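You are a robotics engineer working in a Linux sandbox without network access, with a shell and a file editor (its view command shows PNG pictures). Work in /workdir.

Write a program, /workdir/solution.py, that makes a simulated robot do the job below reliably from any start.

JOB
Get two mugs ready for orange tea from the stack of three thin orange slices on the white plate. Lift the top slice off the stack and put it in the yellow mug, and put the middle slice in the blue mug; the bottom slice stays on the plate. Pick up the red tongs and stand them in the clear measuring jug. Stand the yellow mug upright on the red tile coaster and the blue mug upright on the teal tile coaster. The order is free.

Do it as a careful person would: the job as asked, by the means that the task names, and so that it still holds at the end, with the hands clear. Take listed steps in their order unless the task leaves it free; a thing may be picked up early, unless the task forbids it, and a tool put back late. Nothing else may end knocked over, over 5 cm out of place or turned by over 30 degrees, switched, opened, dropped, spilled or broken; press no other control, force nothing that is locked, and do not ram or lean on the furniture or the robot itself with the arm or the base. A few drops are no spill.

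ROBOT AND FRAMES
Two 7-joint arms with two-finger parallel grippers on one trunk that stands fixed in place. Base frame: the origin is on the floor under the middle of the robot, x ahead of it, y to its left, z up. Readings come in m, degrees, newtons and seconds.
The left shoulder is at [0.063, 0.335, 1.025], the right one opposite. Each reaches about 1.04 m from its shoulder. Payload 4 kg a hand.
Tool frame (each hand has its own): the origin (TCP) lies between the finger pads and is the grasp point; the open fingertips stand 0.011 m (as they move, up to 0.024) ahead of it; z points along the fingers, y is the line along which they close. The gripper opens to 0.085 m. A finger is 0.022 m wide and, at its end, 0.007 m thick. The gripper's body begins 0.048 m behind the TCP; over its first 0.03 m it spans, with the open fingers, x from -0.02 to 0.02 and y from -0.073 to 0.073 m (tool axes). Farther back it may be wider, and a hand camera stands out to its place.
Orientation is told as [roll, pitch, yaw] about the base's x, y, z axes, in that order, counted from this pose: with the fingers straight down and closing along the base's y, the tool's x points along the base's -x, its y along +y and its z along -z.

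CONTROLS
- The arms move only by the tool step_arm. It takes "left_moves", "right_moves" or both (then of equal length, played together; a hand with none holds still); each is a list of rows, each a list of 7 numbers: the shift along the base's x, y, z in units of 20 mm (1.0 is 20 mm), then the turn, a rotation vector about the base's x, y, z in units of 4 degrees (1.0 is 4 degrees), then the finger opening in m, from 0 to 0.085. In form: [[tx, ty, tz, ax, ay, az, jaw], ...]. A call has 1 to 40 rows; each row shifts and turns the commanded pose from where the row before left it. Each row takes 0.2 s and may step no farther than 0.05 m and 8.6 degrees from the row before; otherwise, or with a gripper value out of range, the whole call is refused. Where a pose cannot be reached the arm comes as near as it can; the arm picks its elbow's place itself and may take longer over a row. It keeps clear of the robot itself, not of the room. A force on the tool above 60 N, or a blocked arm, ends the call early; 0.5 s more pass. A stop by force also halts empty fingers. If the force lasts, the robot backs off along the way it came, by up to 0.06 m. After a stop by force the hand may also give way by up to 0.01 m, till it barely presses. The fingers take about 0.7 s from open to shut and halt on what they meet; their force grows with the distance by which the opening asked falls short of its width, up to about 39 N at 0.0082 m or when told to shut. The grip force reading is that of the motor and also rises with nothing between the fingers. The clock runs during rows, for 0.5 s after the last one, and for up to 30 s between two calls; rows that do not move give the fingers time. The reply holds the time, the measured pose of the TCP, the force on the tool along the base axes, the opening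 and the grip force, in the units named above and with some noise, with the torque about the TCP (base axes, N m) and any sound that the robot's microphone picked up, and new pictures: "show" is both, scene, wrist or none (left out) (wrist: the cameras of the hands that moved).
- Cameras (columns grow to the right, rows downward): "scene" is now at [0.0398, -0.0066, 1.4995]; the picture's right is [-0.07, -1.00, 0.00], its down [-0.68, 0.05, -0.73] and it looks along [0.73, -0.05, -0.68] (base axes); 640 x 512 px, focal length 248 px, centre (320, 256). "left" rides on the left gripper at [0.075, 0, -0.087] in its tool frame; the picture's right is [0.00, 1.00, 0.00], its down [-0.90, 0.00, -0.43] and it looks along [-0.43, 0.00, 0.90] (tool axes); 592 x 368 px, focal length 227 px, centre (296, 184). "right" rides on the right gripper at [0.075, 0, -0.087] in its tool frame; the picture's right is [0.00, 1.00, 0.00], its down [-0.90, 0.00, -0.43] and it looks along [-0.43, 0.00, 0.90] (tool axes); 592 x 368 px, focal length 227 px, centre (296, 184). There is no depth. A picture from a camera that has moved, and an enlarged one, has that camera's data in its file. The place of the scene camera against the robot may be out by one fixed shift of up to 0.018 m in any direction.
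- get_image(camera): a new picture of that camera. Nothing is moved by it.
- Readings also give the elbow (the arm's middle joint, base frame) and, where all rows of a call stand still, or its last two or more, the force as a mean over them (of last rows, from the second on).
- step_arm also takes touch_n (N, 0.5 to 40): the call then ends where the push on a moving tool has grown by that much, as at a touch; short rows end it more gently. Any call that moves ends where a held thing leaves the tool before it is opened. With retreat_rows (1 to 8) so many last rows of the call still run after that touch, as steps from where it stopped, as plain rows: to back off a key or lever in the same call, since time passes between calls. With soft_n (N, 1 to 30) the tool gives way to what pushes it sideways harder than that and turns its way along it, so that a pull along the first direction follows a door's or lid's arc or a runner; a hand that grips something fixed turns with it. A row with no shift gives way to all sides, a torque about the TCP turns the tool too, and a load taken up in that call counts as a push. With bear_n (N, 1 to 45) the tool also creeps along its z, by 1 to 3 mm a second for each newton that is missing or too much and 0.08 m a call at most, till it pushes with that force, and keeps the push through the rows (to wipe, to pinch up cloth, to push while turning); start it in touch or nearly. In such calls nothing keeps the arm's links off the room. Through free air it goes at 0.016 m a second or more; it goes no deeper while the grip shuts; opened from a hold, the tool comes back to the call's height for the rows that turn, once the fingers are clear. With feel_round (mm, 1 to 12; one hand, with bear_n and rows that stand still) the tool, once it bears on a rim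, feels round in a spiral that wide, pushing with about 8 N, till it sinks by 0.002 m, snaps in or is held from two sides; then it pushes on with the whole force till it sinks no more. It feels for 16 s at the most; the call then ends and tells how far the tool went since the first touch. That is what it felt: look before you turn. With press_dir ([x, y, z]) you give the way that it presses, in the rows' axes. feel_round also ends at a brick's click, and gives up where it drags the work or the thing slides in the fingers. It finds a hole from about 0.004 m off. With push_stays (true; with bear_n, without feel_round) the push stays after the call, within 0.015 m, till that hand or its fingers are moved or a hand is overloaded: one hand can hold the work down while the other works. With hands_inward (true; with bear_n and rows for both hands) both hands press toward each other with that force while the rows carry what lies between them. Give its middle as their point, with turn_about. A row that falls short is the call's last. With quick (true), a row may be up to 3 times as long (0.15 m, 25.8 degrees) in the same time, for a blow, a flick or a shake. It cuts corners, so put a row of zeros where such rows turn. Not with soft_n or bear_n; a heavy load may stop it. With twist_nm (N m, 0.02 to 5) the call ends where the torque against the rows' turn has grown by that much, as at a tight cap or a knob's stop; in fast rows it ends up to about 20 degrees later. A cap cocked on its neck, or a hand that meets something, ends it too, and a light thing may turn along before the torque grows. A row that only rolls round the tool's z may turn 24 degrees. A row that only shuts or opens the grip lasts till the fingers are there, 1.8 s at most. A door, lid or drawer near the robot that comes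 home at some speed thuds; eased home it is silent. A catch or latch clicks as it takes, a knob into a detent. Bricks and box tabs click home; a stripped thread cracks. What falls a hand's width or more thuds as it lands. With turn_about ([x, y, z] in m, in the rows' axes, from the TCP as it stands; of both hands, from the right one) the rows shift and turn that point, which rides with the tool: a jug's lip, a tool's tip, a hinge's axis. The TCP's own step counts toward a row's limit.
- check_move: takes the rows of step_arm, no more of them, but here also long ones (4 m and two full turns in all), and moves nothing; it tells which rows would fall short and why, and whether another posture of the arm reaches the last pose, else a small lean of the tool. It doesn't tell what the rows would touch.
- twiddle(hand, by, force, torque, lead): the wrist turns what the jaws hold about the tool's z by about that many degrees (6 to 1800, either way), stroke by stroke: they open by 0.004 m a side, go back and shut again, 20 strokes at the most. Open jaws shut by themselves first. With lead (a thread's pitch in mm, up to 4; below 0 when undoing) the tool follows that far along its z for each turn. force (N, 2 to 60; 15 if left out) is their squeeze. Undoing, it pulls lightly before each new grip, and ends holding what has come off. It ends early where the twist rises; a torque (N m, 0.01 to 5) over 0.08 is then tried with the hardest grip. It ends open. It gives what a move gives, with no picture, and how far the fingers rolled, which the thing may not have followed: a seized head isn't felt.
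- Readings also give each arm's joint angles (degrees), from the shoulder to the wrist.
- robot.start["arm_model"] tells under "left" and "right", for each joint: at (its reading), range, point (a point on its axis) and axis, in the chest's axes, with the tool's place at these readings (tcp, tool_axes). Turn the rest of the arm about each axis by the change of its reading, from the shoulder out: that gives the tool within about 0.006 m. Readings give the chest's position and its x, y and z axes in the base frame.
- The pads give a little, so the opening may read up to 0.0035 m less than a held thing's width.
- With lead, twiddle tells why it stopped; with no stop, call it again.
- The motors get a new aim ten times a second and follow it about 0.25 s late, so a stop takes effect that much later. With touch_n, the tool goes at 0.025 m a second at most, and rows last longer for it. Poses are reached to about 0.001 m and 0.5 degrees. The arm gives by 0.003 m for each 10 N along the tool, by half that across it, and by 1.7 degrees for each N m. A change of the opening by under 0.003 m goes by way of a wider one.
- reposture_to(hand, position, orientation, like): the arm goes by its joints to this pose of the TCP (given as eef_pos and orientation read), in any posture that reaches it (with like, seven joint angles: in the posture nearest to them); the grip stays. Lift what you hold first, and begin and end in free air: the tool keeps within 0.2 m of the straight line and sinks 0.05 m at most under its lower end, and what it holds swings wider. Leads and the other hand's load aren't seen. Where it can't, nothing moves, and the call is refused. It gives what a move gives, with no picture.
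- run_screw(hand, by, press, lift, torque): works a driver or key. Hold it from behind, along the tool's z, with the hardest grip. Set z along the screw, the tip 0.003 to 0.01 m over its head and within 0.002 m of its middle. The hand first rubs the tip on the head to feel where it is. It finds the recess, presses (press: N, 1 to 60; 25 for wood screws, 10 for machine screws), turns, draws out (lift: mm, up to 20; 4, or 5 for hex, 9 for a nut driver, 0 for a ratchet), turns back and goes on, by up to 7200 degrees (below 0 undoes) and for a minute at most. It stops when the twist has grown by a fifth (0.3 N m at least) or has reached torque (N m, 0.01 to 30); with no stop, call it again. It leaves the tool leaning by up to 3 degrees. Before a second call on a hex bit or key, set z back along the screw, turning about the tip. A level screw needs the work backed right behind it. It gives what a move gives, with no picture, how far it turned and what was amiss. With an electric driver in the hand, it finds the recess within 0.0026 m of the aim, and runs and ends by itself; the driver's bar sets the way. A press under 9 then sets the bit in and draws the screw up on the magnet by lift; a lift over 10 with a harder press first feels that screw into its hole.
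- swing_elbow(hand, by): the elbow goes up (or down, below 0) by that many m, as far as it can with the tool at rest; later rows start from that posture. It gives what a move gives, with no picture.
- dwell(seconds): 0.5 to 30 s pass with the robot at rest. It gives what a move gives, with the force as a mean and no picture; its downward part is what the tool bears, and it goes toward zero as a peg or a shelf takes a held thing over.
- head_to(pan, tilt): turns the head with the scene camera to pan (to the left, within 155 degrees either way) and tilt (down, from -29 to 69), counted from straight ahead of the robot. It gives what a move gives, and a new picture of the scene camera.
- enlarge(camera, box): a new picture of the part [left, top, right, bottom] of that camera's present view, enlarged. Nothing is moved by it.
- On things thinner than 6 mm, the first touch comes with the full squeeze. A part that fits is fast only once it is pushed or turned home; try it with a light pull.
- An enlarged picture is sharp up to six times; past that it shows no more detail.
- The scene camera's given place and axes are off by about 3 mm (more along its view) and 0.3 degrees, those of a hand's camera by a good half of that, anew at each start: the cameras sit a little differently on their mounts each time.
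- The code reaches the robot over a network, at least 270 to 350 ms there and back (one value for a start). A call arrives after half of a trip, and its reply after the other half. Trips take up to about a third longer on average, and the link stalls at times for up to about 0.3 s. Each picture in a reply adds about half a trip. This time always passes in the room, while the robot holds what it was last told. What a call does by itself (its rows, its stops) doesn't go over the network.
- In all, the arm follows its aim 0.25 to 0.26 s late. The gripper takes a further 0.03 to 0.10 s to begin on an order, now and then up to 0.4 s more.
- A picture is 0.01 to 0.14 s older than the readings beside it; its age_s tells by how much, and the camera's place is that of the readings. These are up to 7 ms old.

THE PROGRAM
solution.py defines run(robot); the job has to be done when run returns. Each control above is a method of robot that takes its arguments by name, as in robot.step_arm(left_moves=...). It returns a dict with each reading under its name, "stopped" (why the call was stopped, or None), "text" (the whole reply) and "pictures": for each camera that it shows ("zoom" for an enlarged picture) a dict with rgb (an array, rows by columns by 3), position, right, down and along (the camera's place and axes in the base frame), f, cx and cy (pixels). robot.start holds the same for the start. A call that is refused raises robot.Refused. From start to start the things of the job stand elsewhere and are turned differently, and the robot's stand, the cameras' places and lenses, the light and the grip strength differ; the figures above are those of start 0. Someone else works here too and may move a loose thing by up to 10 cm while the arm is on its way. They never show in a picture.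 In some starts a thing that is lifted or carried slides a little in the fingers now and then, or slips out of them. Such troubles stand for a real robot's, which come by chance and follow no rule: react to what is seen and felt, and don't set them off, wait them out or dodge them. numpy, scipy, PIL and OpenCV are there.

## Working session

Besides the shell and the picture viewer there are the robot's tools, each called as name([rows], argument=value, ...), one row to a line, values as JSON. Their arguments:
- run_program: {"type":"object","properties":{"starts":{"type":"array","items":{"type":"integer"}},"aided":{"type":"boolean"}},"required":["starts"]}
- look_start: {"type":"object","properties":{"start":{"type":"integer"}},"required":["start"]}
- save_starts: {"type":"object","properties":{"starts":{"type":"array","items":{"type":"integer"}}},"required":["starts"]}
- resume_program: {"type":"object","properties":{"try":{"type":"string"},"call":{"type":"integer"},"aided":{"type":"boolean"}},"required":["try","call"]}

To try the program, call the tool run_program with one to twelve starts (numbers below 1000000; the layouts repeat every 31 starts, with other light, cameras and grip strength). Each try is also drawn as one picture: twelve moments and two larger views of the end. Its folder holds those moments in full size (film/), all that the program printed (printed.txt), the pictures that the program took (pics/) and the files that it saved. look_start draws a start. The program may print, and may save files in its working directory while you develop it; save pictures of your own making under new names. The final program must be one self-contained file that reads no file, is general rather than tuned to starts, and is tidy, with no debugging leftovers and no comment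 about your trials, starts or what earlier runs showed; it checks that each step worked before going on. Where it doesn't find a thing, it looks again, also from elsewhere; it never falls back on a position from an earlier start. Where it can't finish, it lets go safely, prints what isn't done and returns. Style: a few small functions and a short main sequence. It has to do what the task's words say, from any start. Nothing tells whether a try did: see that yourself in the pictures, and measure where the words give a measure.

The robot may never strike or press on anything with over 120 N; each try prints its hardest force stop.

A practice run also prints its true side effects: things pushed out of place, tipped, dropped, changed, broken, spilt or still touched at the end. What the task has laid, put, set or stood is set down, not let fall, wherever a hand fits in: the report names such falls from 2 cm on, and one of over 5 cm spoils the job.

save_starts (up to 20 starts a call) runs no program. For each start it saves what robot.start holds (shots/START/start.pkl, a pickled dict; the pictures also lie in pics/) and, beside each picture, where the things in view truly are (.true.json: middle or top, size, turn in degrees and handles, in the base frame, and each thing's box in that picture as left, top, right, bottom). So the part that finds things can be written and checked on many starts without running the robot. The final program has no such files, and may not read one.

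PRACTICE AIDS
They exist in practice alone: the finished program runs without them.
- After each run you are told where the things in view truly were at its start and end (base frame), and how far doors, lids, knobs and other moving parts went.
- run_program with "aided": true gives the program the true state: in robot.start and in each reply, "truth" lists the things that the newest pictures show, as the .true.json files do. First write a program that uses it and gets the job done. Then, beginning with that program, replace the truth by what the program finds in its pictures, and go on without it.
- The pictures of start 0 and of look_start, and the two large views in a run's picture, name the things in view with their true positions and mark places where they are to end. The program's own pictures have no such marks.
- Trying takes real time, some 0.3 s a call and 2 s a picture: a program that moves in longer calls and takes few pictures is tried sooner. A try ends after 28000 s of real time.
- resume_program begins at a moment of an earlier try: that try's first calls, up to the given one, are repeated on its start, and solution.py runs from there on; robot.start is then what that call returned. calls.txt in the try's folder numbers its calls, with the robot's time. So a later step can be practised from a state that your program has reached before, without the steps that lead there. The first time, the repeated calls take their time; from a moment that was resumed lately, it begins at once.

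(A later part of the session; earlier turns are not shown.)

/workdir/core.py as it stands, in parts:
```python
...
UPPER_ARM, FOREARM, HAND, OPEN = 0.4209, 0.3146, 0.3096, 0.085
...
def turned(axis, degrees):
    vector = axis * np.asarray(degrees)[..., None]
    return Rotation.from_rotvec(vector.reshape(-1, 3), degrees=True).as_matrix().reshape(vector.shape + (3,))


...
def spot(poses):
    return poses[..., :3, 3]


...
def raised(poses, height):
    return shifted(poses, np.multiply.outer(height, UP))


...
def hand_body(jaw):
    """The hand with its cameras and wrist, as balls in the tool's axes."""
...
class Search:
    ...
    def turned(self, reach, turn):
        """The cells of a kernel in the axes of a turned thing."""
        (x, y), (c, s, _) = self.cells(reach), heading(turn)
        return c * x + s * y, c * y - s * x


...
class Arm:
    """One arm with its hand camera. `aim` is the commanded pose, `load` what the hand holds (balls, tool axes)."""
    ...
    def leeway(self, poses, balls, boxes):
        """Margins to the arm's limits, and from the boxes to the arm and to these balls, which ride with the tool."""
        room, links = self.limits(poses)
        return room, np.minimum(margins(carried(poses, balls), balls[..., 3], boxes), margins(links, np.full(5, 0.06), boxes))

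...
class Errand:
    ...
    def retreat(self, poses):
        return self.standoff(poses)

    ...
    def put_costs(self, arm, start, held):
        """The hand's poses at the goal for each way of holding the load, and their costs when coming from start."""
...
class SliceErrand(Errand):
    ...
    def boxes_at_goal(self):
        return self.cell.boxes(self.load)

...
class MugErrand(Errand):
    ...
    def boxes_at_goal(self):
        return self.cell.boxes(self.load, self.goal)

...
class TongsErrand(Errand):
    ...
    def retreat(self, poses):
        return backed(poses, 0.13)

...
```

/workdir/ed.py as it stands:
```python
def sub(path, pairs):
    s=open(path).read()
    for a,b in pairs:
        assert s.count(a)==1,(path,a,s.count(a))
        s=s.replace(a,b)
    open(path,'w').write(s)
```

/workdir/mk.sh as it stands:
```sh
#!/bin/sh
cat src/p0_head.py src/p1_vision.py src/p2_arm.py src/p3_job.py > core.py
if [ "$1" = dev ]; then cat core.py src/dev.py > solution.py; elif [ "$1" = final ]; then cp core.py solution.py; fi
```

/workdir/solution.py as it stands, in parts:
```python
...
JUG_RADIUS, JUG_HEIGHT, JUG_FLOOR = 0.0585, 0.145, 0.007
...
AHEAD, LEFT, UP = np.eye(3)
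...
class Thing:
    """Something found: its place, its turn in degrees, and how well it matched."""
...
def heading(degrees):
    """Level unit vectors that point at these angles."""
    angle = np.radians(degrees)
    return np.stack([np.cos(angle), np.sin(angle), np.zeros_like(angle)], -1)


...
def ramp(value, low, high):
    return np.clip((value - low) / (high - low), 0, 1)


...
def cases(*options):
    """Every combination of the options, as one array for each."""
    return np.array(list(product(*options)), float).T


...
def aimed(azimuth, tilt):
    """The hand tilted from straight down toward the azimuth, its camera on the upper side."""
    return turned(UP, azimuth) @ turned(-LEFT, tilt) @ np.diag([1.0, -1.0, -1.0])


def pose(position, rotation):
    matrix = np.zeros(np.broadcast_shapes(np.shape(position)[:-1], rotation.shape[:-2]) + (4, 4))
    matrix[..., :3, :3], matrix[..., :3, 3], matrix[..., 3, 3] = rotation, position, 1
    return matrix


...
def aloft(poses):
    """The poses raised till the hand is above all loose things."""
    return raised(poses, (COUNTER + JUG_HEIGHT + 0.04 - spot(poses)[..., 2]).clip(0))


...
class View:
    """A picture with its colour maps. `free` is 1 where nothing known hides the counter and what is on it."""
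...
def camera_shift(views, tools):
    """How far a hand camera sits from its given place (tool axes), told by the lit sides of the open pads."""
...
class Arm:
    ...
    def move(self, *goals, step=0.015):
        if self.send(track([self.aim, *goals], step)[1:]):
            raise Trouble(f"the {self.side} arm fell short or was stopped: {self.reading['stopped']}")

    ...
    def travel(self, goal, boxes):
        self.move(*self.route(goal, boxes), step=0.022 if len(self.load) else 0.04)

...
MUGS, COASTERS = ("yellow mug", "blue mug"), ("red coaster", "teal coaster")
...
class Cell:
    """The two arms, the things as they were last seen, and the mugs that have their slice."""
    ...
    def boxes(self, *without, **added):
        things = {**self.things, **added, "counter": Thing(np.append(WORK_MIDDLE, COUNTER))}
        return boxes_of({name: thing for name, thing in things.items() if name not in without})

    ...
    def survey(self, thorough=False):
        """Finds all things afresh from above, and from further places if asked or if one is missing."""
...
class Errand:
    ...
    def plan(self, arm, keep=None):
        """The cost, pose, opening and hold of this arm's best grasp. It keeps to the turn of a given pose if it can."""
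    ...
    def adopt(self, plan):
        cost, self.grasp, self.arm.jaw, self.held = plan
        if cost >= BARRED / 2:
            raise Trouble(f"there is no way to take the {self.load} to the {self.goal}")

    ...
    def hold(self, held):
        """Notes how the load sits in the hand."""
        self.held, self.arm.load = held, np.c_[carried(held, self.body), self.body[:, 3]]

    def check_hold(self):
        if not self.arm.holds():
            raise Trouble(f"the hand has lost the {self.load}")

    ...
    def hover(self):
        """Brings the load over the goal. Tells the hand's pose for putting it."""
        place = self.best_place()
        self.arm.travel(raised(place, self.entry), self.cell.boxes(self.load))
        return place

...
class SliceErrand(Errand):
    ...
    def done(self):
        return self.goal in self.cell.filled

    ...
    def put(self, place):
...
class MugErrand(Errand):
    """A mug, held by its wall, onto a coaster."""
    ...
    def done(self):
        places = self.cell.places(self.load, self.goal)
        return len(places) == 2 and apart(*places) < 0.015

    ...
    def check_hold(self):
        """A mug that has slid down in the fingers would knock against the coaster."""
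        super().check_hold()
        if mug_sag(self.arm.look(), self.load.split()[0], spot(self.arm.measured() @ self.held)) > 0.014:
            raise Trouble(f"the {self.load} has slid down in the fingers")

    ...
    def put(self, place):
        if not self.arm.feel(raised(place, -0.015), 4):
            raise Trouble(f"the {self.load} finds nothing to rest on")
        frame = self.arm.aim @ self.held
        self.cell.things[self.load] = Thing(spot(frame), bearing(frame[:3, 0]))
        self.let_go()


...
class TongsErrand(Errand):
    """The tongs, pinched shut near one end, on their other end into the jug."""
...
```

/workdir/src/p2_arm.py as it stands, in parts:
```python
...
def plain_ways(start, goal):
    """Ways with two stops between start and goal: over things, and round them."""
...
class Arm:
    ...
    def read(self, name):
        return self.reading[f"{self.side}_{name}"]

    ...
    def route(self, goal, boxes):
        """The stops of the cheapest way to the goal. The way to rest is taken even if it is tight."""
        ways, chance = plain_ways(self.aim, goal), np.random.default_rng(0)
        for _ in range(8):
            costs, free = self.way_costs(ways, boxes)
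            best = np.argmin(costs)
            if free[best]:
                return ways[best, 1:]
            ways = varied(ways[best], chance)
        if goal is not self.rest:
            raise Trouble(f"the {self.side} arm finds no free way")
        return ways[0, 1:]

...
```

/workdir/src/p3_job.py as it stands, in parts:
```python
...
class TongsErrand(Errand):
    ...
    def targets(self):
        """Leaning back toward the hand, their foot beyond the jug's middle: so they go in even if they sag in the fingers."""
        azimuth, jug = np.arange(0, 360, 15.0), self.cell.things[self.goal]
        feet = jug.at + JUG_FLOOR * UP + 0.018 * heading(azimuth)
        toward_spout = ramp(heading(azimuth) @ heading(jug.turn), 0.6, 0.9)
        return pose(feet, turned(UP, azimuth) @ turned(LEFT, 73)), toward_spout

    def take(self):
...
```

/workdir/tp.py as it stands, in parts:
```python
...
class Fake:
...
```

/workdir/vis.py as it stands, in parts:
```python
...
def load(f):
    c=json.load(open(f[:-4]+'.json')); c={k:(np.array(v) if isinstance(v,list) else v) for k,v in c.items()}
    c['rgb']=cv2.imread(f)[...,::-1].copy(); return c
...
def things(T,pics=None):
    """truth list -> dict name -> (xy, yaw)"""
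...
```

```bash
cd /workdir && diff <(grep -v tongs tq_before.out | sed 's/ [0-9.]*s$//') <(grep -v tongs tq_after.out| sed 's/ [0-9.]*s$//') | cut -c1-200; sed -n 200,214p runs/044_start206/calls.txt | cut -c1-160; ls runs/044_start206/pics | head -8; cat runs/044_start206/pics/$(ls runs/044_start206/pics | grep left.json | sed -n 2p); grep -n "both" runs/044_start206/log.txt | head -2
```

```text
84c84
< 20 blue m teal c r 5.6 az -48 t 77 r  -0 | az   8 t 77 r  -0 rise 0.00 len 0.50 xmin 0.69 | J2 76 J3 54 J5 136 J6 8 J7 153 gap 0.09 clear 0.030 0.005 0.7s (back short)
---
> 20 blue m teal c r 5.6 az -48 t 77 r  -0 | az   8 t 77 r  -0 rise 0.00 len 0.50 xmin 0.69 | J2 76 J3 54 J5 136 J6 8 J7 153 gap 0.09 clear 0.030 0.005 0.5s (back short)
200 608.2 s step_arm
201 610.8 s step_arm
202 614.0 s step_arm
203 615.5 s step_arm
204 617.5 s step_arm
205 618.6 s step_arm
206 623.9 s step_arm
207 624.9 s step_arm
208 626.1 s step_arm
209 629.8 s step_arm
210 630.2 s enlarge
211 638.9 s step_arm
212 641.5 s step_arm
213 643.1 s step_arm
214 646.8 s step_arm
000_left.json
000_left.png
000_right.json
000_right.png
000_scene.json
000_scene.png
005_left.json
005_left.png
{"position": [0.5213, 0.3396, 1.3466], "right": [-0.0001, -1.0, 0.0023], "down": [-0.9546, 0.0009, 0.2978], "along": [-0.2978, -0.0021, -0.9546], "f": 226.9, "cx": 296.0, "cy": 184.0, "age_s": 0.138}12:3 t18 both 2 [0.4599, 0.3403, 1.2498] [0.4599, -0.3397, 1.2501] J [2 8 5 60 -1 103 3] [1 9 3 60 -1 104 2] 
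13:4 t21 both 7 [0.569, 0.1891, 1.2615] [0.5718, -0.1897, 1.2592] J [17 21 -4 43 8 98 -18] [18 21 -1 44 7 97 -17] 
```

```bash
cd /workdir && cat > cam206.py <<'EOF'
import json,numpy as np,core as S
from PIL import Image
p=json.load(open('runs/044_start206/pics/005_left.json')); p['rgb']=np.array(Image.open('runs/044_start206/pics/005_left.png').convert('RGB'))
v=S.View(p); tool=S.pose((0.4599,0.3403,1.2498),S.aimed(0,8))
print(v.cast.tolist(),S.camera_shift([v],[tool]).tolist())
EOF
python cam206.py; read CAST CAM <<< $(python cam206.py | sed 's/, /,/g')
cat > harness.py <<EOF

def _resumed(robot):
    cell = Cell(robot); T = lambda x, y, z, t=0.: Thing(np.array([x, y, z]), t, .8)
    cell.things = {"tray": T(.706, .672, .875), "yellow mug": T(1.027, .122, .883, -64), "blue mug": T(.999, -.007, .883, 40), "red coaster": T(1.035, .122, .875, -2),
                   "teal coaster": T(1.008, -.003, .875, 4), "plate": T(.769, -.129, .875), "stack": T(.754, -.16, .888), "jug": T(.5175, .5415, .875, -165), "tongs": T(.8163, .5483, .875, 162)}
    cell.filled = set(MUGS)
    e = TongsErrand(cell, "tongs", "jug", "tongs"); e.arm = arm = cell.arms[0]
    arm.cast, arm.camera = np.array($CAST, np.float32), np.array($CAM)
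    e.adopt(e.plan(arm, keep=pose((.78, .56, .905), aimed(-18, 35)))); arm.jaw = 0.0; e.hold(e.held); e.match = .96
    e.check_hold(); e.hover(); e.check_hold(); e.put(e.hover())
    arm.move(aloft(arm.aim)); arm.travel(arm.rest, cell.boxes()); cell.survey()
    print(e.done(), [MugErrand(cell, m, c, "").done() for m, c in zip(MUGS, COASTERS)])
_run = _resumed
EOF
./mk.sh dev; cat harness.py >> solution.py
```

```text
[0.11011909693479538, 0.14527036249637604] [0.0, -0.0022500000000000003, 0.00125]
```

resume_program(try="044_start206", call=206, aided=true)

```text
start 206: the program ran to its end; ended at 625 s after 1 calls; force stops 0; side effects: tongs is still touched; tongs/arm is still touched; picture: runs/045_start206/film.png
truly, at the start (base frame, m): orange slice middle [0.754, -0.16, 0.9], turned 90.0 degrees; mug middle [0.7, 0.399, 0.92], turned -8.0 degrees; orange slice middle [0.754, -0.16, 0.892], turned 90.0 degrees; mug middle [0.581, -0.046, 0.92], turned -48.0 degrees; tongs middle [0.811, 0.534, 0.89], turned 161.0 degrees; measuring jug middle [0.504, 0.539, 0.947], turned -163.0 degrees; tile coaster middle [1.036, 0.122, 0.879], turned -92.0 degrees; tile coaster middle [1.009, -0.004, 0.879], turned 94.0 degrees
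truly, at the end (base frame, m): mug middle [1.036, 0.106, 0.928], turned -61.0 degrees; mug middle [1.014, 0.006, 0.928], turned 34.0 degrees; tongs middle [0.579, 0.45, 1.129], turned -67.0 degrees; measuring jug middle [0.504, 0.539, 0.947], turned -163.0 degrees; tile coaster middle [1.036, 0.122, 0.879], turned -92.0 degrees; tile coaster middle [1.009, -0.004, 0.879], turned 94.0 degrees; coffee bag middle [0.62, -0.79, 0.937], turned 75.0 degrees; tea tin lid middle [0.652, 0.74, 0.948], turned 90.0 degrees; hand gel bottle middle [0.585, 0.76, 0.975], turned -18.0 degrees; tea tin middle [0.652, 0.74, 0.914], turned 90.0 degrees; gift basket middle [0.7, -1.0, 0.897], turned 94.0 degrees; wrapped papaya gift soap middle [0.79, -0.81, 0.885], turned -165.0 degrees; candle jar lid middle [0.675, 0.82, 0.97], turned 90.0 degrees
truly, parts that move: plate drawer slides from 0 (shut) to 425 (open) mm: 0 at the start, 0 to 0 on the way, 0 at the end; cutlery top drawer slides from 0 (shut) to 425 (open) mm: 0 at the start, 0 to 0 on the way, 0 at the end; linen top drawer slides from 0 (shut) to 425 (open) mm: 0 at the start, 0 to 0 on the way, 0 at the end
  File "solution.py", line 1511, in run
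    try: _run(_Proxy(robot))
         ~~~~^^^^^^^^^^^^^^^
  File "solution.py", line 1533, in _resumed
    e.check_hold(); e.hover(); e.check_hold(); e.put(e.hover())
                    ~~~~~~~^^
  File "solution.py", line 1039, in hover
    place = self.best_place()
  File "solution.py", line 1485, in g
    t = _time.process_time(); o = f(self, *a, **k)
                                  ~^^^^^^^^^^^^^^^
  File "solution.py", line 1034, in best_place
    raise Trouble(f"there is no way to the {self.goal}")
<run_path>.Trouble: there is no way to the jug
```

```bash
cd /workdir; grep -v "^      T" runs/045_start206/log.txt | head -8 | cut -c1-200; cat > h2.py <<'EOF'
import numpy as np,core as S
from core import *
from tp import Fake
cell=S.Cell.__new__(S.Cell); cell.arms=[S.Arm(Fake(),h) for h in('left','right')]; cell.filled=set()
T = lambda x, y, z, t=0.: Thing(np.array([x, y, z]), t, .8)
cell.things = {"tray": T(.706, .672, .875), "yellow mug": T(1.027, .122, .883, -64), "blue mug": T(.999, -.007, .883, 40), "red coaster": T(1.035, .122, .875, -2),
                   "teal coaster": T(1.008, -.003, .875, 4), "plate": T(.769, -.129, .875), "stack": T(.754, -.16, .888), "jug": T(.5175, .5415, .875, -165), "tongs": T(.8163, .5483, .875, 162)}
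e = TongsErrand(cell, "tongs", "jug", "tongs"); e.arm = arm = cell.arms[0]
e.adopt(e.plan(arm, keep=pose((.78, .56, .905), aimed(-18, 35))))
np.set_printoptions(linewidth=200,precision=2,suppress=True)
for sw in (0,12,24,32,36,44):
    Q=turned(e.held[:3,1],sw); held=pose(e.PIVOT-Q@e.PIVOT,Q)@e.held
    P,c=e.put_costs(arm,e.grasp,held); print(sw,c.round(0)); b=c.argmin()
    for p in (P[b],raised(P[b],e.entry),aloft(e.retreat(P[b]))): print('   ',b*15,spot(p),*[x.clip(max=2) for x in arm.leeway(p,hand_body(OPEN),e.boxes_at_goal())])
EOF
python h2.py
```

```text
  PLAN left 2.78 [0.78  0.56  0.905] az-18 t35 xaz-18 0.2s
1 t625 l 1 look [0.574 0.435 1.179] err [0.2 -0.2 -0.3] jaw 0.000 w 0.0106 g 35.8 F [0 0 -1] J [-2 29 -9 50 30 102 74] 
  V fit_tongs 0 0.004 m0.19 0.01s
  HOLD m0.85 pitch 67
TROUBLE there is no way to the jug
Traceback (most recent call last):
  File "solution.py", line 1511, in run
    try: _run(_Proxy(robot))
0 [234. 240. 241. 236. 229. 220. 113. 105.   2.   1.   2. 104.  55. 206. 206. 154.   3.   2.   1.   1. 104. 112. 218. 226.]
    270 [0.52 0.56 1.06] [2.   2.   2.   2.   2.   1.8  1.8  1.8  1.8  0.49] [2.   2.   2.   2.   2.   2.   2.   2.   2.   2.   2.   0.97 0.97 2.  ]
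    270 [0.52 0.56 1.24] [1.74 2.   1.86 2.   1.06 2.   2.   2.   2.   0.26] [2. 2. 2. 2. 2. 2. 2. 2. 2. 2. 2. 2. 2. 2.]
    270 [0.52 0.48 1.17] [2.   2.   1.78 2.   1.4  2.   2.   2.   2.   0.47] [2. 2. 2. 2. 2. 2. 2. 2. 2. 2. 2. 2. 2. 2.]
12 [221. 224. 224. 222. 219. 115. 111. 105.  52.   2.   2.   4.  55. 205. 205. 204.   3.   2.   1.  52. 104. 109. 114. 118.]
    270 [0.52 0.56 1.07] [2.   2.   1.97 2.   2.   1.83 1.83 1.83 1.83 0.49] [2.   2.   2.   2.   2.   2.   2.   2.   2.   2.   2.   1.06 1.06 2.  ]
    270 [0.52 0.56 1.24] [0.95 2.   2.   2.   0.61 2.   2.   2.   2.   0.3 ] [2. 2. 2. 2. 2. 2. 2. 2. 2. 2. 2. 2. 2. 2.]
    270 [0.52 0.51 1.18] [2.   2.   1.8  2.   1.22 2.   2.   2.   2.   0.46] [2. 2. 2. 2. 2. 2. 2. 2. 2. 2. 2. 2. 2. 2.]
24 [113. 114. 114. 113. 112. 109. 107. 104.  53.  52.   3.   4.  54. 205. 205. 204.   3.   2.  52.  52. 104. 106. 108. 111.]
    255 [0.52 0.57 1.07] [2.   2.   1.98 2.   2.   1.84 1.84 1.84 1.84 0.32] [2.   2.   2.   2.   2.   2.   2.   2.   2.   2.   2.   1.13 1.13 2.  ]
    255 [0.52 0.57 1.25] [0.42 2.   2.   2.   0.26 2.   2.   2.   2.   0.23] [2. 2. 2. 2. 2. 2. 2. 2. 2. 2. 2. 2. 2. 2.]
    255 [0.52 0.54 1.19] [1.67 2.   1.83 2.   1.12 2.   2.   2.   2.   0.31] [2. 2. 2. 2. 2. 2. 2. 2. 2. 2. 2. 2. 2. 2.]
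32 [105. 105. 105. 105. 105. 105. 104.  54.  54.  54.  54.  56.  56. 206. 206. 205.  54.  54.  53.  53.  54. 104. 104. 105.]
    285 [0.51 0.57 1.07] [2.   2.   2.   2.   1.92 2.   2.   2.   2.   0.7 ] [2.   2.   2.   2.   2.   2.   2.   2.   2.   2.   2.   1.17 1.19 2.  ]
    285 [0.51 0.57 1.25] [-0.22  2.    2.    2.   -0.82  2.    2.    2.    2.    0.62] [2. 2. 2. 2. 2. 2. 2. 2. 2. 2. 2. 2. 2. 2.]
    285 [0.51 0.56 1.2 ] [0.68 2.   2.   2.   0.22 2.   2.   2.   2.   0.68] [2. 2. 2. 2. 2. 2. 2. 2. 2. 2. 2. 2. 2. 2.]
36 [ 53.  53.  53.  53.  53.  53.  53.  54.  54.  55.  57.  58.  59. 209. 209. 208.  57.  56.  55.  54.  53.  53.  53.  53.]
    0 [0.49 0.54 1.07] [2.   2.   2.   2.   1.81 2.   2.   2.   2.   1.67] [2.   2.   2.   2.   2.   2.   2.   2.   2.   2.   2.   1.19 1.38 2.  ]
    0 [0.49 0.54 1.25] [ 0.02  2.    2.    2.   -0.78  2.    2.    2.    2.    1.66] [2. 2. 2. 2. 2. 2. 2. 2. 2. 2. 2. 2. 2. 2.]
    0 [0.49 0.54 1.2 ] [0.82 2.   2.   2.   0.08 2.   2.   2.   2.   1.67] [2. 2. 2. 2. 2. 2. 2. 2. 2. 2. 2. 2. 2. 2.]
44 [  1.   1.   1.   1.   1.  51.  52.  53. 105. 108. 110. 114. 115. 216. 216. 215. 113. 110. 108. 106.  53.  52.  51.  51.]
    15 [0.49 0.53 1.07] [2.   2.   1.57 2.   2.   1.87 1.87 1.87 1.87 1.86] [2.   2.   2.   2.   2.   2.   2.   2.   2.   2.   2.   1.17 1.55 2.  ]
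    15 [0.49 0.53 1.25] [0.81 2.   1.91 2.   0.21 2.   2.   2.   2.   1.87] [2. 2. 2. 2. 2. 2. 2. 2. 2. 2. 2. 2. 2. 2.]
    15 [0.47 0.53 1.2 ] [1.95 2.   1.47 2.   0.99 2.   2.   2.   2.   1.86] [2. 2. 2. 2. 2. 2. 2. 2. 2. 2. 2. 2. 2. 2.]
```

```bash
cd /workdir && cat > e3.py <<'EOF'
from ed import sub
sub('src/p3_job.py',[
('''        """Leaning back toward the hand, their foot beyond the jug's middle: so they go in even if they sag in the fingers."""
        azimuth, jug = np.arange(0, 360, 15.0), self.cell.things[self.goal]
        feet = jug.at + JUG_FLOOR * UP + 0.018 * heading(azimuth)
        toward_spout = ramp(heading(azimuth) @ heading(jug.turn), 0.6, 0.9)
        return pose(feet, turned(UP, azimuth) @ turned(LEFT, 73)), toward_spout
''','''        """Aslant, their foot beyond the jug's middle: so they go in even if they sag in the fingers.
        They are tipped past upright only where the wrist allows nothing else."""
        (azimuth, side), jug = cases(range(0, 360, 15), (1, -1)), self.cell.things[self.goal]
        outward = side[:, None] * heading(azimuth)
        feet = jug.at + JUG_FLOOR * UP + 0.018 * outward
        toward_spout = ramp(outward @ heading(jug.turn), 0.6, 0.9)
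        return pose(feet, turned(UP, azimuth) @ turned(LEFT, 90 - 17 * side)), toward_spout + 5 * (side < 0)
'''),
])
EOF
python e3.py; ./mk.sh dev; cat harness.py >> solution.py; python h2.py | grep -v "^    " | cut -c1-260
```

```text
0 [234. 301. 240. 318. 241. 323. 236. 312. 229. 290. 220. 266. 113. 242. 105. 219.   2. 109.   1.   7.   2.   7. 104.   8.  55. 165. 206. 226. 206. 228. 154. 215.   3.   7.   2.   6.   1.   6.   1.
 108. 104. 215. 112. 230. 218. 254. 226. 279.]
12 [221. 290. 224. 303. 224. 306. 222. 297. 219. 280. 115. 259. 111. 237. 105. 218.  52. 108.   2.   7.   2.   7.   4.   8.  55.  11. 205. 217. 205. 218. 204. 160.   3.   7.   2.   6.   1.   6.  52.
 107. 104. 114. 109. 228. 114. 250. 118. 272.]
24 [113. 275. 114. 284. 114. 285. 113. 279. 112. 268. 109. 251. 107. 232. 104. 117.  53. 108.  52.   6.   3.   7.   4.   8.  54.  10. 205. 212. 205. 213. 204.  60.   3.   8.   2.   6.  52.   6.  52.
  57. 104. 113. 106. 225. 108. 244. 111. 261.]
32 [105. 263. 105. 270. 105. 271. 105. 267. 105. 257. 105. 244. 104. 227.  54. 116.  54. 108.  54.   6.  54.   7.  56. 109.  56.  60. 206. 211. 206. 211. 205.  59.  54.   8.  54.   6.  53.   6.  53.
  57.  54. 113. 104. 222. 104. 236. 105. 252.]
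36 [ 53. 258.  53. 263.  53. 264.  53. 260.  53. 251.  53. 237.  53. 225.  54. 116.  54. 108.  55.   6.  57.   7.  58. 109.  59.  10. 209. 211. 209. 211. 208.  59.  57.   8.  56.   6.  55.   6.  54.
  57.  53. 113.  53. 121.  53. 232.  53. 248.]
44 [  1. 246.   1. 250.   1. 251.   1. 247.   1. 239.  51. 228.  52. 121.  53. 114. 105.  58. 108.   6. 110.   7. 114.   8. 115.   9. 216. 210. 216. 210. 215.  59. 113.   7. 110.   6. 108.   6. 106.
  57.  53. 112.  52. 119.  51. 226.  51. 236.]
```

resume_program(try="044_start206", call=206, aided=true)

```text
start 206: the program ran to its end; ended at 634 s after 4 calls; force stops 0; side effects: tongs is still touched; tongs/arm is still touched; picture: runs/046_start206/film.png
truly, at the start (base frame, m): orange slice middle [0.754, -0.16, 0.9], turned 90.0 degrees; mug middle [0.7, 0.399, 0.92], turned -8.0 degrees; orange slice middle [0.754, -0.16, 0.892], turned 90.0 degrees; mug middle [0.581, -0.046, 0.92], turned -48.0 degrees; tongs middle [0.811, 0.534, 0.89], turned 161.0 degrees; measuring jug middle [0.504, 0.539, 0.947], turned -163.0 degrees; tile coaster middle [1.036, 0.122, 0.879], turned -92.0 degrees; tile coaster middle [1.009, -0.004, 0.879], turned 94.0 degrees
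truly, at the end (base frame, m): mug middle [1.036, 0.106, 0.928], turned -61.0 degrees; mug middle [1.014, 0.006, 0.928], turned 34.0 degrees; tongs middle [0.517, 0.521, 1.192], turned -66.0 degrees; measuring jug middle [0.504, 0.539, 0.947], turned -163.0 degrees; tile coaster middle [1.036, 0.122, 0.879], turned -92.0 degrees; tile coaster middle [1.009, -0.004, 0.879], turned 94.0 degrees; coffee bag middle [0.62, -0.79, 0.937], turned 75.0 degrees; hand gel bottle middle [0.585, 0.76, 0.975], turned -18.0 degrees; tea tin lid middle [0.652, 0.74, 0.948], turned 90.0 degrees; gift basket middle [0.7, -1.0, 0.897], turned 94.0 degrees; tea tin middle [0.652, 0.74, 0.914], turned 90.0 degrees; wrapped papaya gift soap middle [0.79, -0.81, 0.885], turned -165.0 degrees
 try: _run(_Proxy(robot))
         ~~~~^^^^^^^^^^^^^^^
  File "solution.py", line 1535, in _resumed
    e.check_hold(); e.hover(); e.check_hold(); e.put(e.hover())
                                               ~~~~~^^^^^^^^^^^
  File "solution.py", line 1390, in put
    sighted = self.cell.find(self.goal, [self.cell.head_view(jug.at)], jug.at)
                                         ~~~~~~~~~~~~~~~~~~~^^^^^^^^
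  File "solution.py", line 906, in head_view
    whole = View(self.robot.start["pictures"]["scene"], cast=0.0)
                 ~~~~~~~~~~~~~~~~~~~~~~~~~~~~^^^^^^^^^
KeyError: 'scene'
```

```bash
cd /workdir && sed -i 's/^    cell = Cell(robot); T =/    robot.start = {**robot.start, "pictures": robot.get_image(camera="scene")["pictures"]}\n    cell = Cell(robot); T =/' harness.py && ./mk.sh dev && cat harness.py >> solution.py; grep -v "^      T [^t]" runs/046_start206/log.txt | head -20 | cut -c1-200
```

```text
      T tongs [0.579, 0.45, 1.129] yaw -66.0 tilt 93 [0.994, 1.264] 
      T tile coaster [1.036, 0.122, 0.879] yaw -92.0 tilt 0 [0.875, 0.883] 
      T tile coaster [1.009, -0.004, 0.879] yaw 94.0 tilt 0 [0.875, 0.883] 
  PLAN left 2.78 [0.78  0.56  0.905] az-18 t35 xaz-18 0.2s
1 t625 l 1 look [0.574 0.435 1.179] err [0.2 -0.2 -0.3] jaw 0.000 w 0.0106 g 35.8 F [0 0 -1] J [-2 29 -9 50 30 102 74] 
  V fit_tongs 0 0.004 m0.19 0.01s
  HOLD m0.84 pitch 67
  PLACE [0.518 0.493 1.062] az90 t40 xaz-90 0.0s
2 t630 l 15  [0.516 0.492 1.24 ] err [-1.1 -1.9 0.1] jaw 0.000 w 0.0106 g 35.5 F [0 0 -1] J [-0 21 -9 58 44 103 92] 
      T tongs [0.518, 0.52, 1.191] yaw -66.0 tilt 109 [1.057, 1.325] tool [9.6 -1.7 55.7]
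3 t631 l 1 look [0.516 0.491 1.24 ] err [-1.4 -2.3 0.1] jaw 0.000 w 0.0106 g 36.0 F [0 0 -1] J [-0 21 -9 58 44 103 92] 
  V fit_tongs 0 0.010 m0.84 0.02s
  HOLD m0.84 pitch 67
  PLACE [0.518 0.493 1.062] az90 t40 xaz-90 0.0s
4 t634 l 11  [0.515 0.493 1.24 ] err [-2.2 -0.5 0.8] jaw 0.000 w 0.0106 g 35.4 F [-0 -0 -2] J [-0 21 -8 58 44 103 92] 
      T tongs [0.517, 0.522, 1.192] yaw -66.0 tilt 109 [1.058, 1.326] tool [8.9 -1.8 55.9]
Traceback (most recent call last):
  File "solution.py", line 1513, in run
    try: _run(_Proxy(robot))
         ~~~~^^^^^^^^^^^^^^^
```

resume_program(try="044_start206", call=206, aided=true)

```text
start 206: the program ran to its end; ended at 703 s after 23 calls; force stops 0; side effects: none; picture: runs/047_start206/film.png
truly, at the start (base frame, m): orange slice middle [0.754, -0.16, 0.9], turned 90.0 degrees; mug middle [0.7, 0.399, 0.92], turned -8.0 degrees; orange slice middle [0.754, -0.16, 0.892], turned 90.0 degrees; mug middle [0.581, -0.046, 0.92], turned -48.0 degrees; tongs middle [0.811, 0.534, 0.89], turned 161.0 degrees; measuring jug middle [0.504, 0.539, 0.947], turned -163.0 degrees; tile coaster middle [1.036, 0.122, 0.879], turned -92.0 degrees; tile coaster middle [1.009, -0.004, 0.879], turned 94.0 degrees
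truly, at the end (base frame, m): mug middle [1.036, 0.106, 0.928], turned -61.0 degrees; mug middle [1.014, 0.006, 0.928], turned 34.0 degrees; tongs middle [0.504, 0.501, 1.019], turned -87.0 degrees; measuring jug middle [0.504, 0.539, 0.947], turned -163.0 degrees; tile coaster middle [1.036, 0.122, 0.879], turned -92.0 degrees; tile coaster middle [1.009, -0.004, 0.879], turned 94.0 degrees; repellent bottle middle [0.58, 0.835, 0.953], turned 16.0 degrees; hand gel bottle middle [0.585, 0.76, 0.975], turned -18.0 degrees; candle jar lid middle [0.675, 0.82, 0.97], turned 90.0 degrees; coffee bag middle [0.62, -0.79, 0.937], turned 75.0 degrees; tea tin lid middle [0.652, 0.74, 0.948], turned 90.0 degrees; citronella candle jar middle [0.675, 0.82, 0.925], turned 90.0 degrees; tea tin middle [0.652, 0.74, 0.914], turned 90.0 degrees; rattan tray middle [0.72, 0.79, 0.902], turned -180.0 degrees; gift basket middle [0.7, -1.0, 0.897], turned 94.0 degrees; wrapped papaya gift soap middle [0.79, -0.81, 0.885], turned -165.0 degrees
True [np.True_, np.True_]
```

```bash
cd /workdir && grep -v "^      T [^tm]\|    F" runs/047_start206/log.txt | sed -n 16,36p | cut -c1-200; cat > e4.py <<'EOF'
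from ed import sub
sub('src/p2_arm.py',[
('''        ways, chance = plain_ways(self.aim, goal), np.random.default_rng(0)
''','''        if np.allclose(self.aim, goal):
            return goal[None]
        ways, chance = plain_ways(self.aim, goal), np.random.default_rng(0)
'''),
])
EOF
python e4.py; ./mk.sh final; python tq.py > tq_after2.out;  diff <(sed 's/ [0-9.]*s\b//' tq_after.out) <(sed 's/ [0-9.]*s\b//' tq_after2.out) | cut -c1-220; python -m pyflakes solution.py 2>&1 | head; awk 'length>130' solution.py | wc -l; awk '{ if (length>m) m=length } END {print m}' solution.py; wc -l solution.py
python - <<'EOF'
import re
s=open('/workdir/solution.py').read()
for n in set(re.findall(r'def (\w+)',s))|set(re.findall(r'\b([A-Z][A-Z_]{2,})\b',s)):
    if len(re.findall(r'\b'+n+r'\b',s))<2: print('unused',n)
EOF
```

```text
  V fit_tongs 0 0.008 m0.83 0.01s
  HOLD m0.83 pitch 71
  PLACE [0.518 0.494 1.062] az90 t36 xaz-90 0.0s
5 t635 l 11  [0.515 0.494 1.242] err [-2.7 -0.3 1.9] jaw 0.000 w 0.0106 g 35.8 F [-0 -1 -2] J [-3 21 -8 56 40 103 95] 
6 t0 enlarge None 
7 t644 l 40 touch [0.518 0.494 1.07 ] err [-1.9 -0.5 36.5] jaw 0.000 w 0.0106 g 36.0 F [1 -0 -1] J [-4 22 -8 86 40 78 76] stopped in row 37 (left hand): the force on the tool changed by as much as was
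      T tongs [0.52, 0.518, 1.022] yaw -60.0 tilt 104 [0.887, 1.158] tool [9.0 -1.3 53.0]
8 t647 l 8  [0.519 0.494 1.07 ] err [0.5 -0.2 -0.5] jaw 0.060 w 0.0609 g 0.0 F [-0 -1 -0] J [-4 23 -8 85 40 79 76] 
      T tongs [0.503, 0.518, 1.023] yaw -85.0 tilt 101 [0.888, 1.159] tool [8.0 15.8 51.9]
9 t648 l 2  [0.519 0.494 1.07 ] err [0.5 -0.3 -0.5] jaw 0.085 w 0.0852 g 0.1 F [0 -1 -0] J [-4 23 -8 85 40 79 76] 
      T tongs [0.503, 0.516, 1.023] yaw -86.0 tilt 102 [0.888, 1.158] tool [9.6 15.8 50.7]
10 t652 l 14  [0.518 0.418 1.176] err [0.6 0.5 0.4] jaw 0.085 w 0.0852 g 0.1 F [-0 0 1] J [5 22 -10 67 39 100 80] 
      T tongs [0.504, 0.501, 1.019] yaw -87.0 tilt 108 [0.886, 1.152] tool [25.0 14.0 175.4]
11 t653 l 1  [0.518 0.418 1.175] err [0.6 0.7 0.2] jaw 0.085 w 0.0852 g 0.1 F [-0 0 -1] J [5 22 -10 67 39 100 80] 
12 t659 l 24  [0.499 0.851 1.22 ] err [-0.7 0.7 -0.1] jaw 0.085 w 0.0852 g 0.0 F [-0 1 -0] J [-38 16 17 80 -14 30 11] 
SURVEY {}
13 t664 reposture_to left J [-3 9 -2 59 -0 104 2] [0.4604, 0.34, 1.2499] 
14 t669 reposture_to right J [-4 9 -3 59 1 104 1] [0.4597, -0.3398, 1.2503] 
15 t670 both 2 [0.4605, 0.3402, 1.2501] [0.4599, -0.3401, 1.2502] J [-3 9 -2 59 -0 104 2] [-4 9 -3 59 0 104 1] 
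16 t673 both 7 [0.5704, 0.1879, 1.2602] [0.5698, -0.1892, 1.2586] J [16 21 -6 44 9 97 -19] [17 21 -4 44 8 97 -18] 
17 t675 both 6 [0.7105, 0.2608, 1.262] [0.7104, -0.2618, 1.2579] J [6 23 -4 49 8 70 -10] [7 23 -2 50 7 69 -9] 
python3.13: No module named pyflakes
0
130
1433 solution.py
unused INTER_LINEAR
unused WARP_INVERSE_MAP
unused BORDER_REPLICATE
unused __post_init__
```

View /workdir/runs/047_start206/film.png

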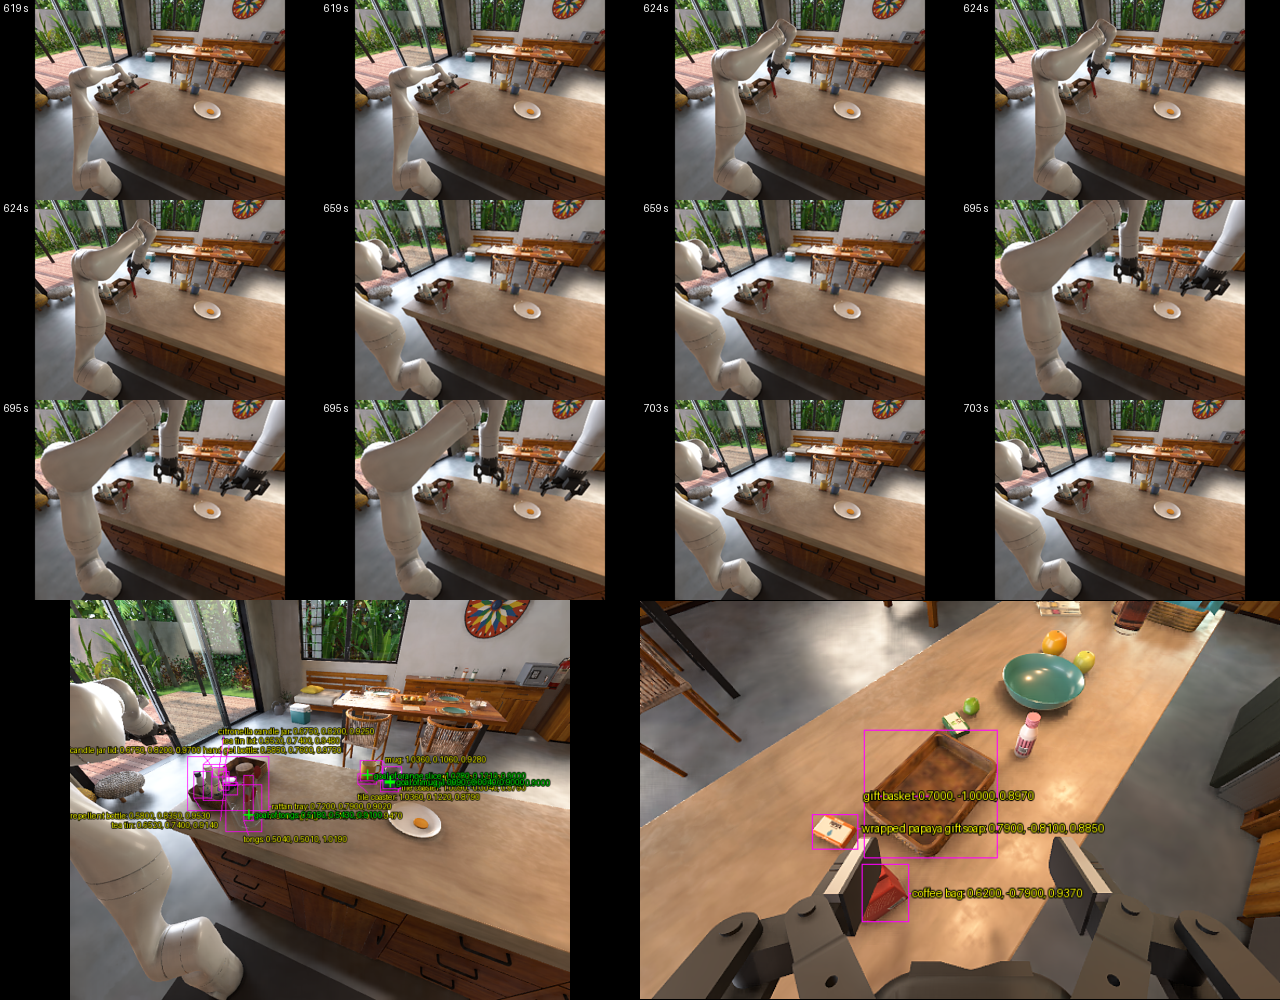

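```bash
cd /workdir && ./mk.sh final && rm -rf src_048 && cp -r src src_048 && md5sum solution.py && grep -c "_log\|truth\|open(" solution.py; ls runs | sed 's/.*start//' | sort -n | uniq | tail -12 | tr '\n' ' '
```

```text
6915f5209119bbf8e7cbc7a1aa0b327f  solution.py
0
171 172 173 174 175 176 190 197 200 206 237 268 
```

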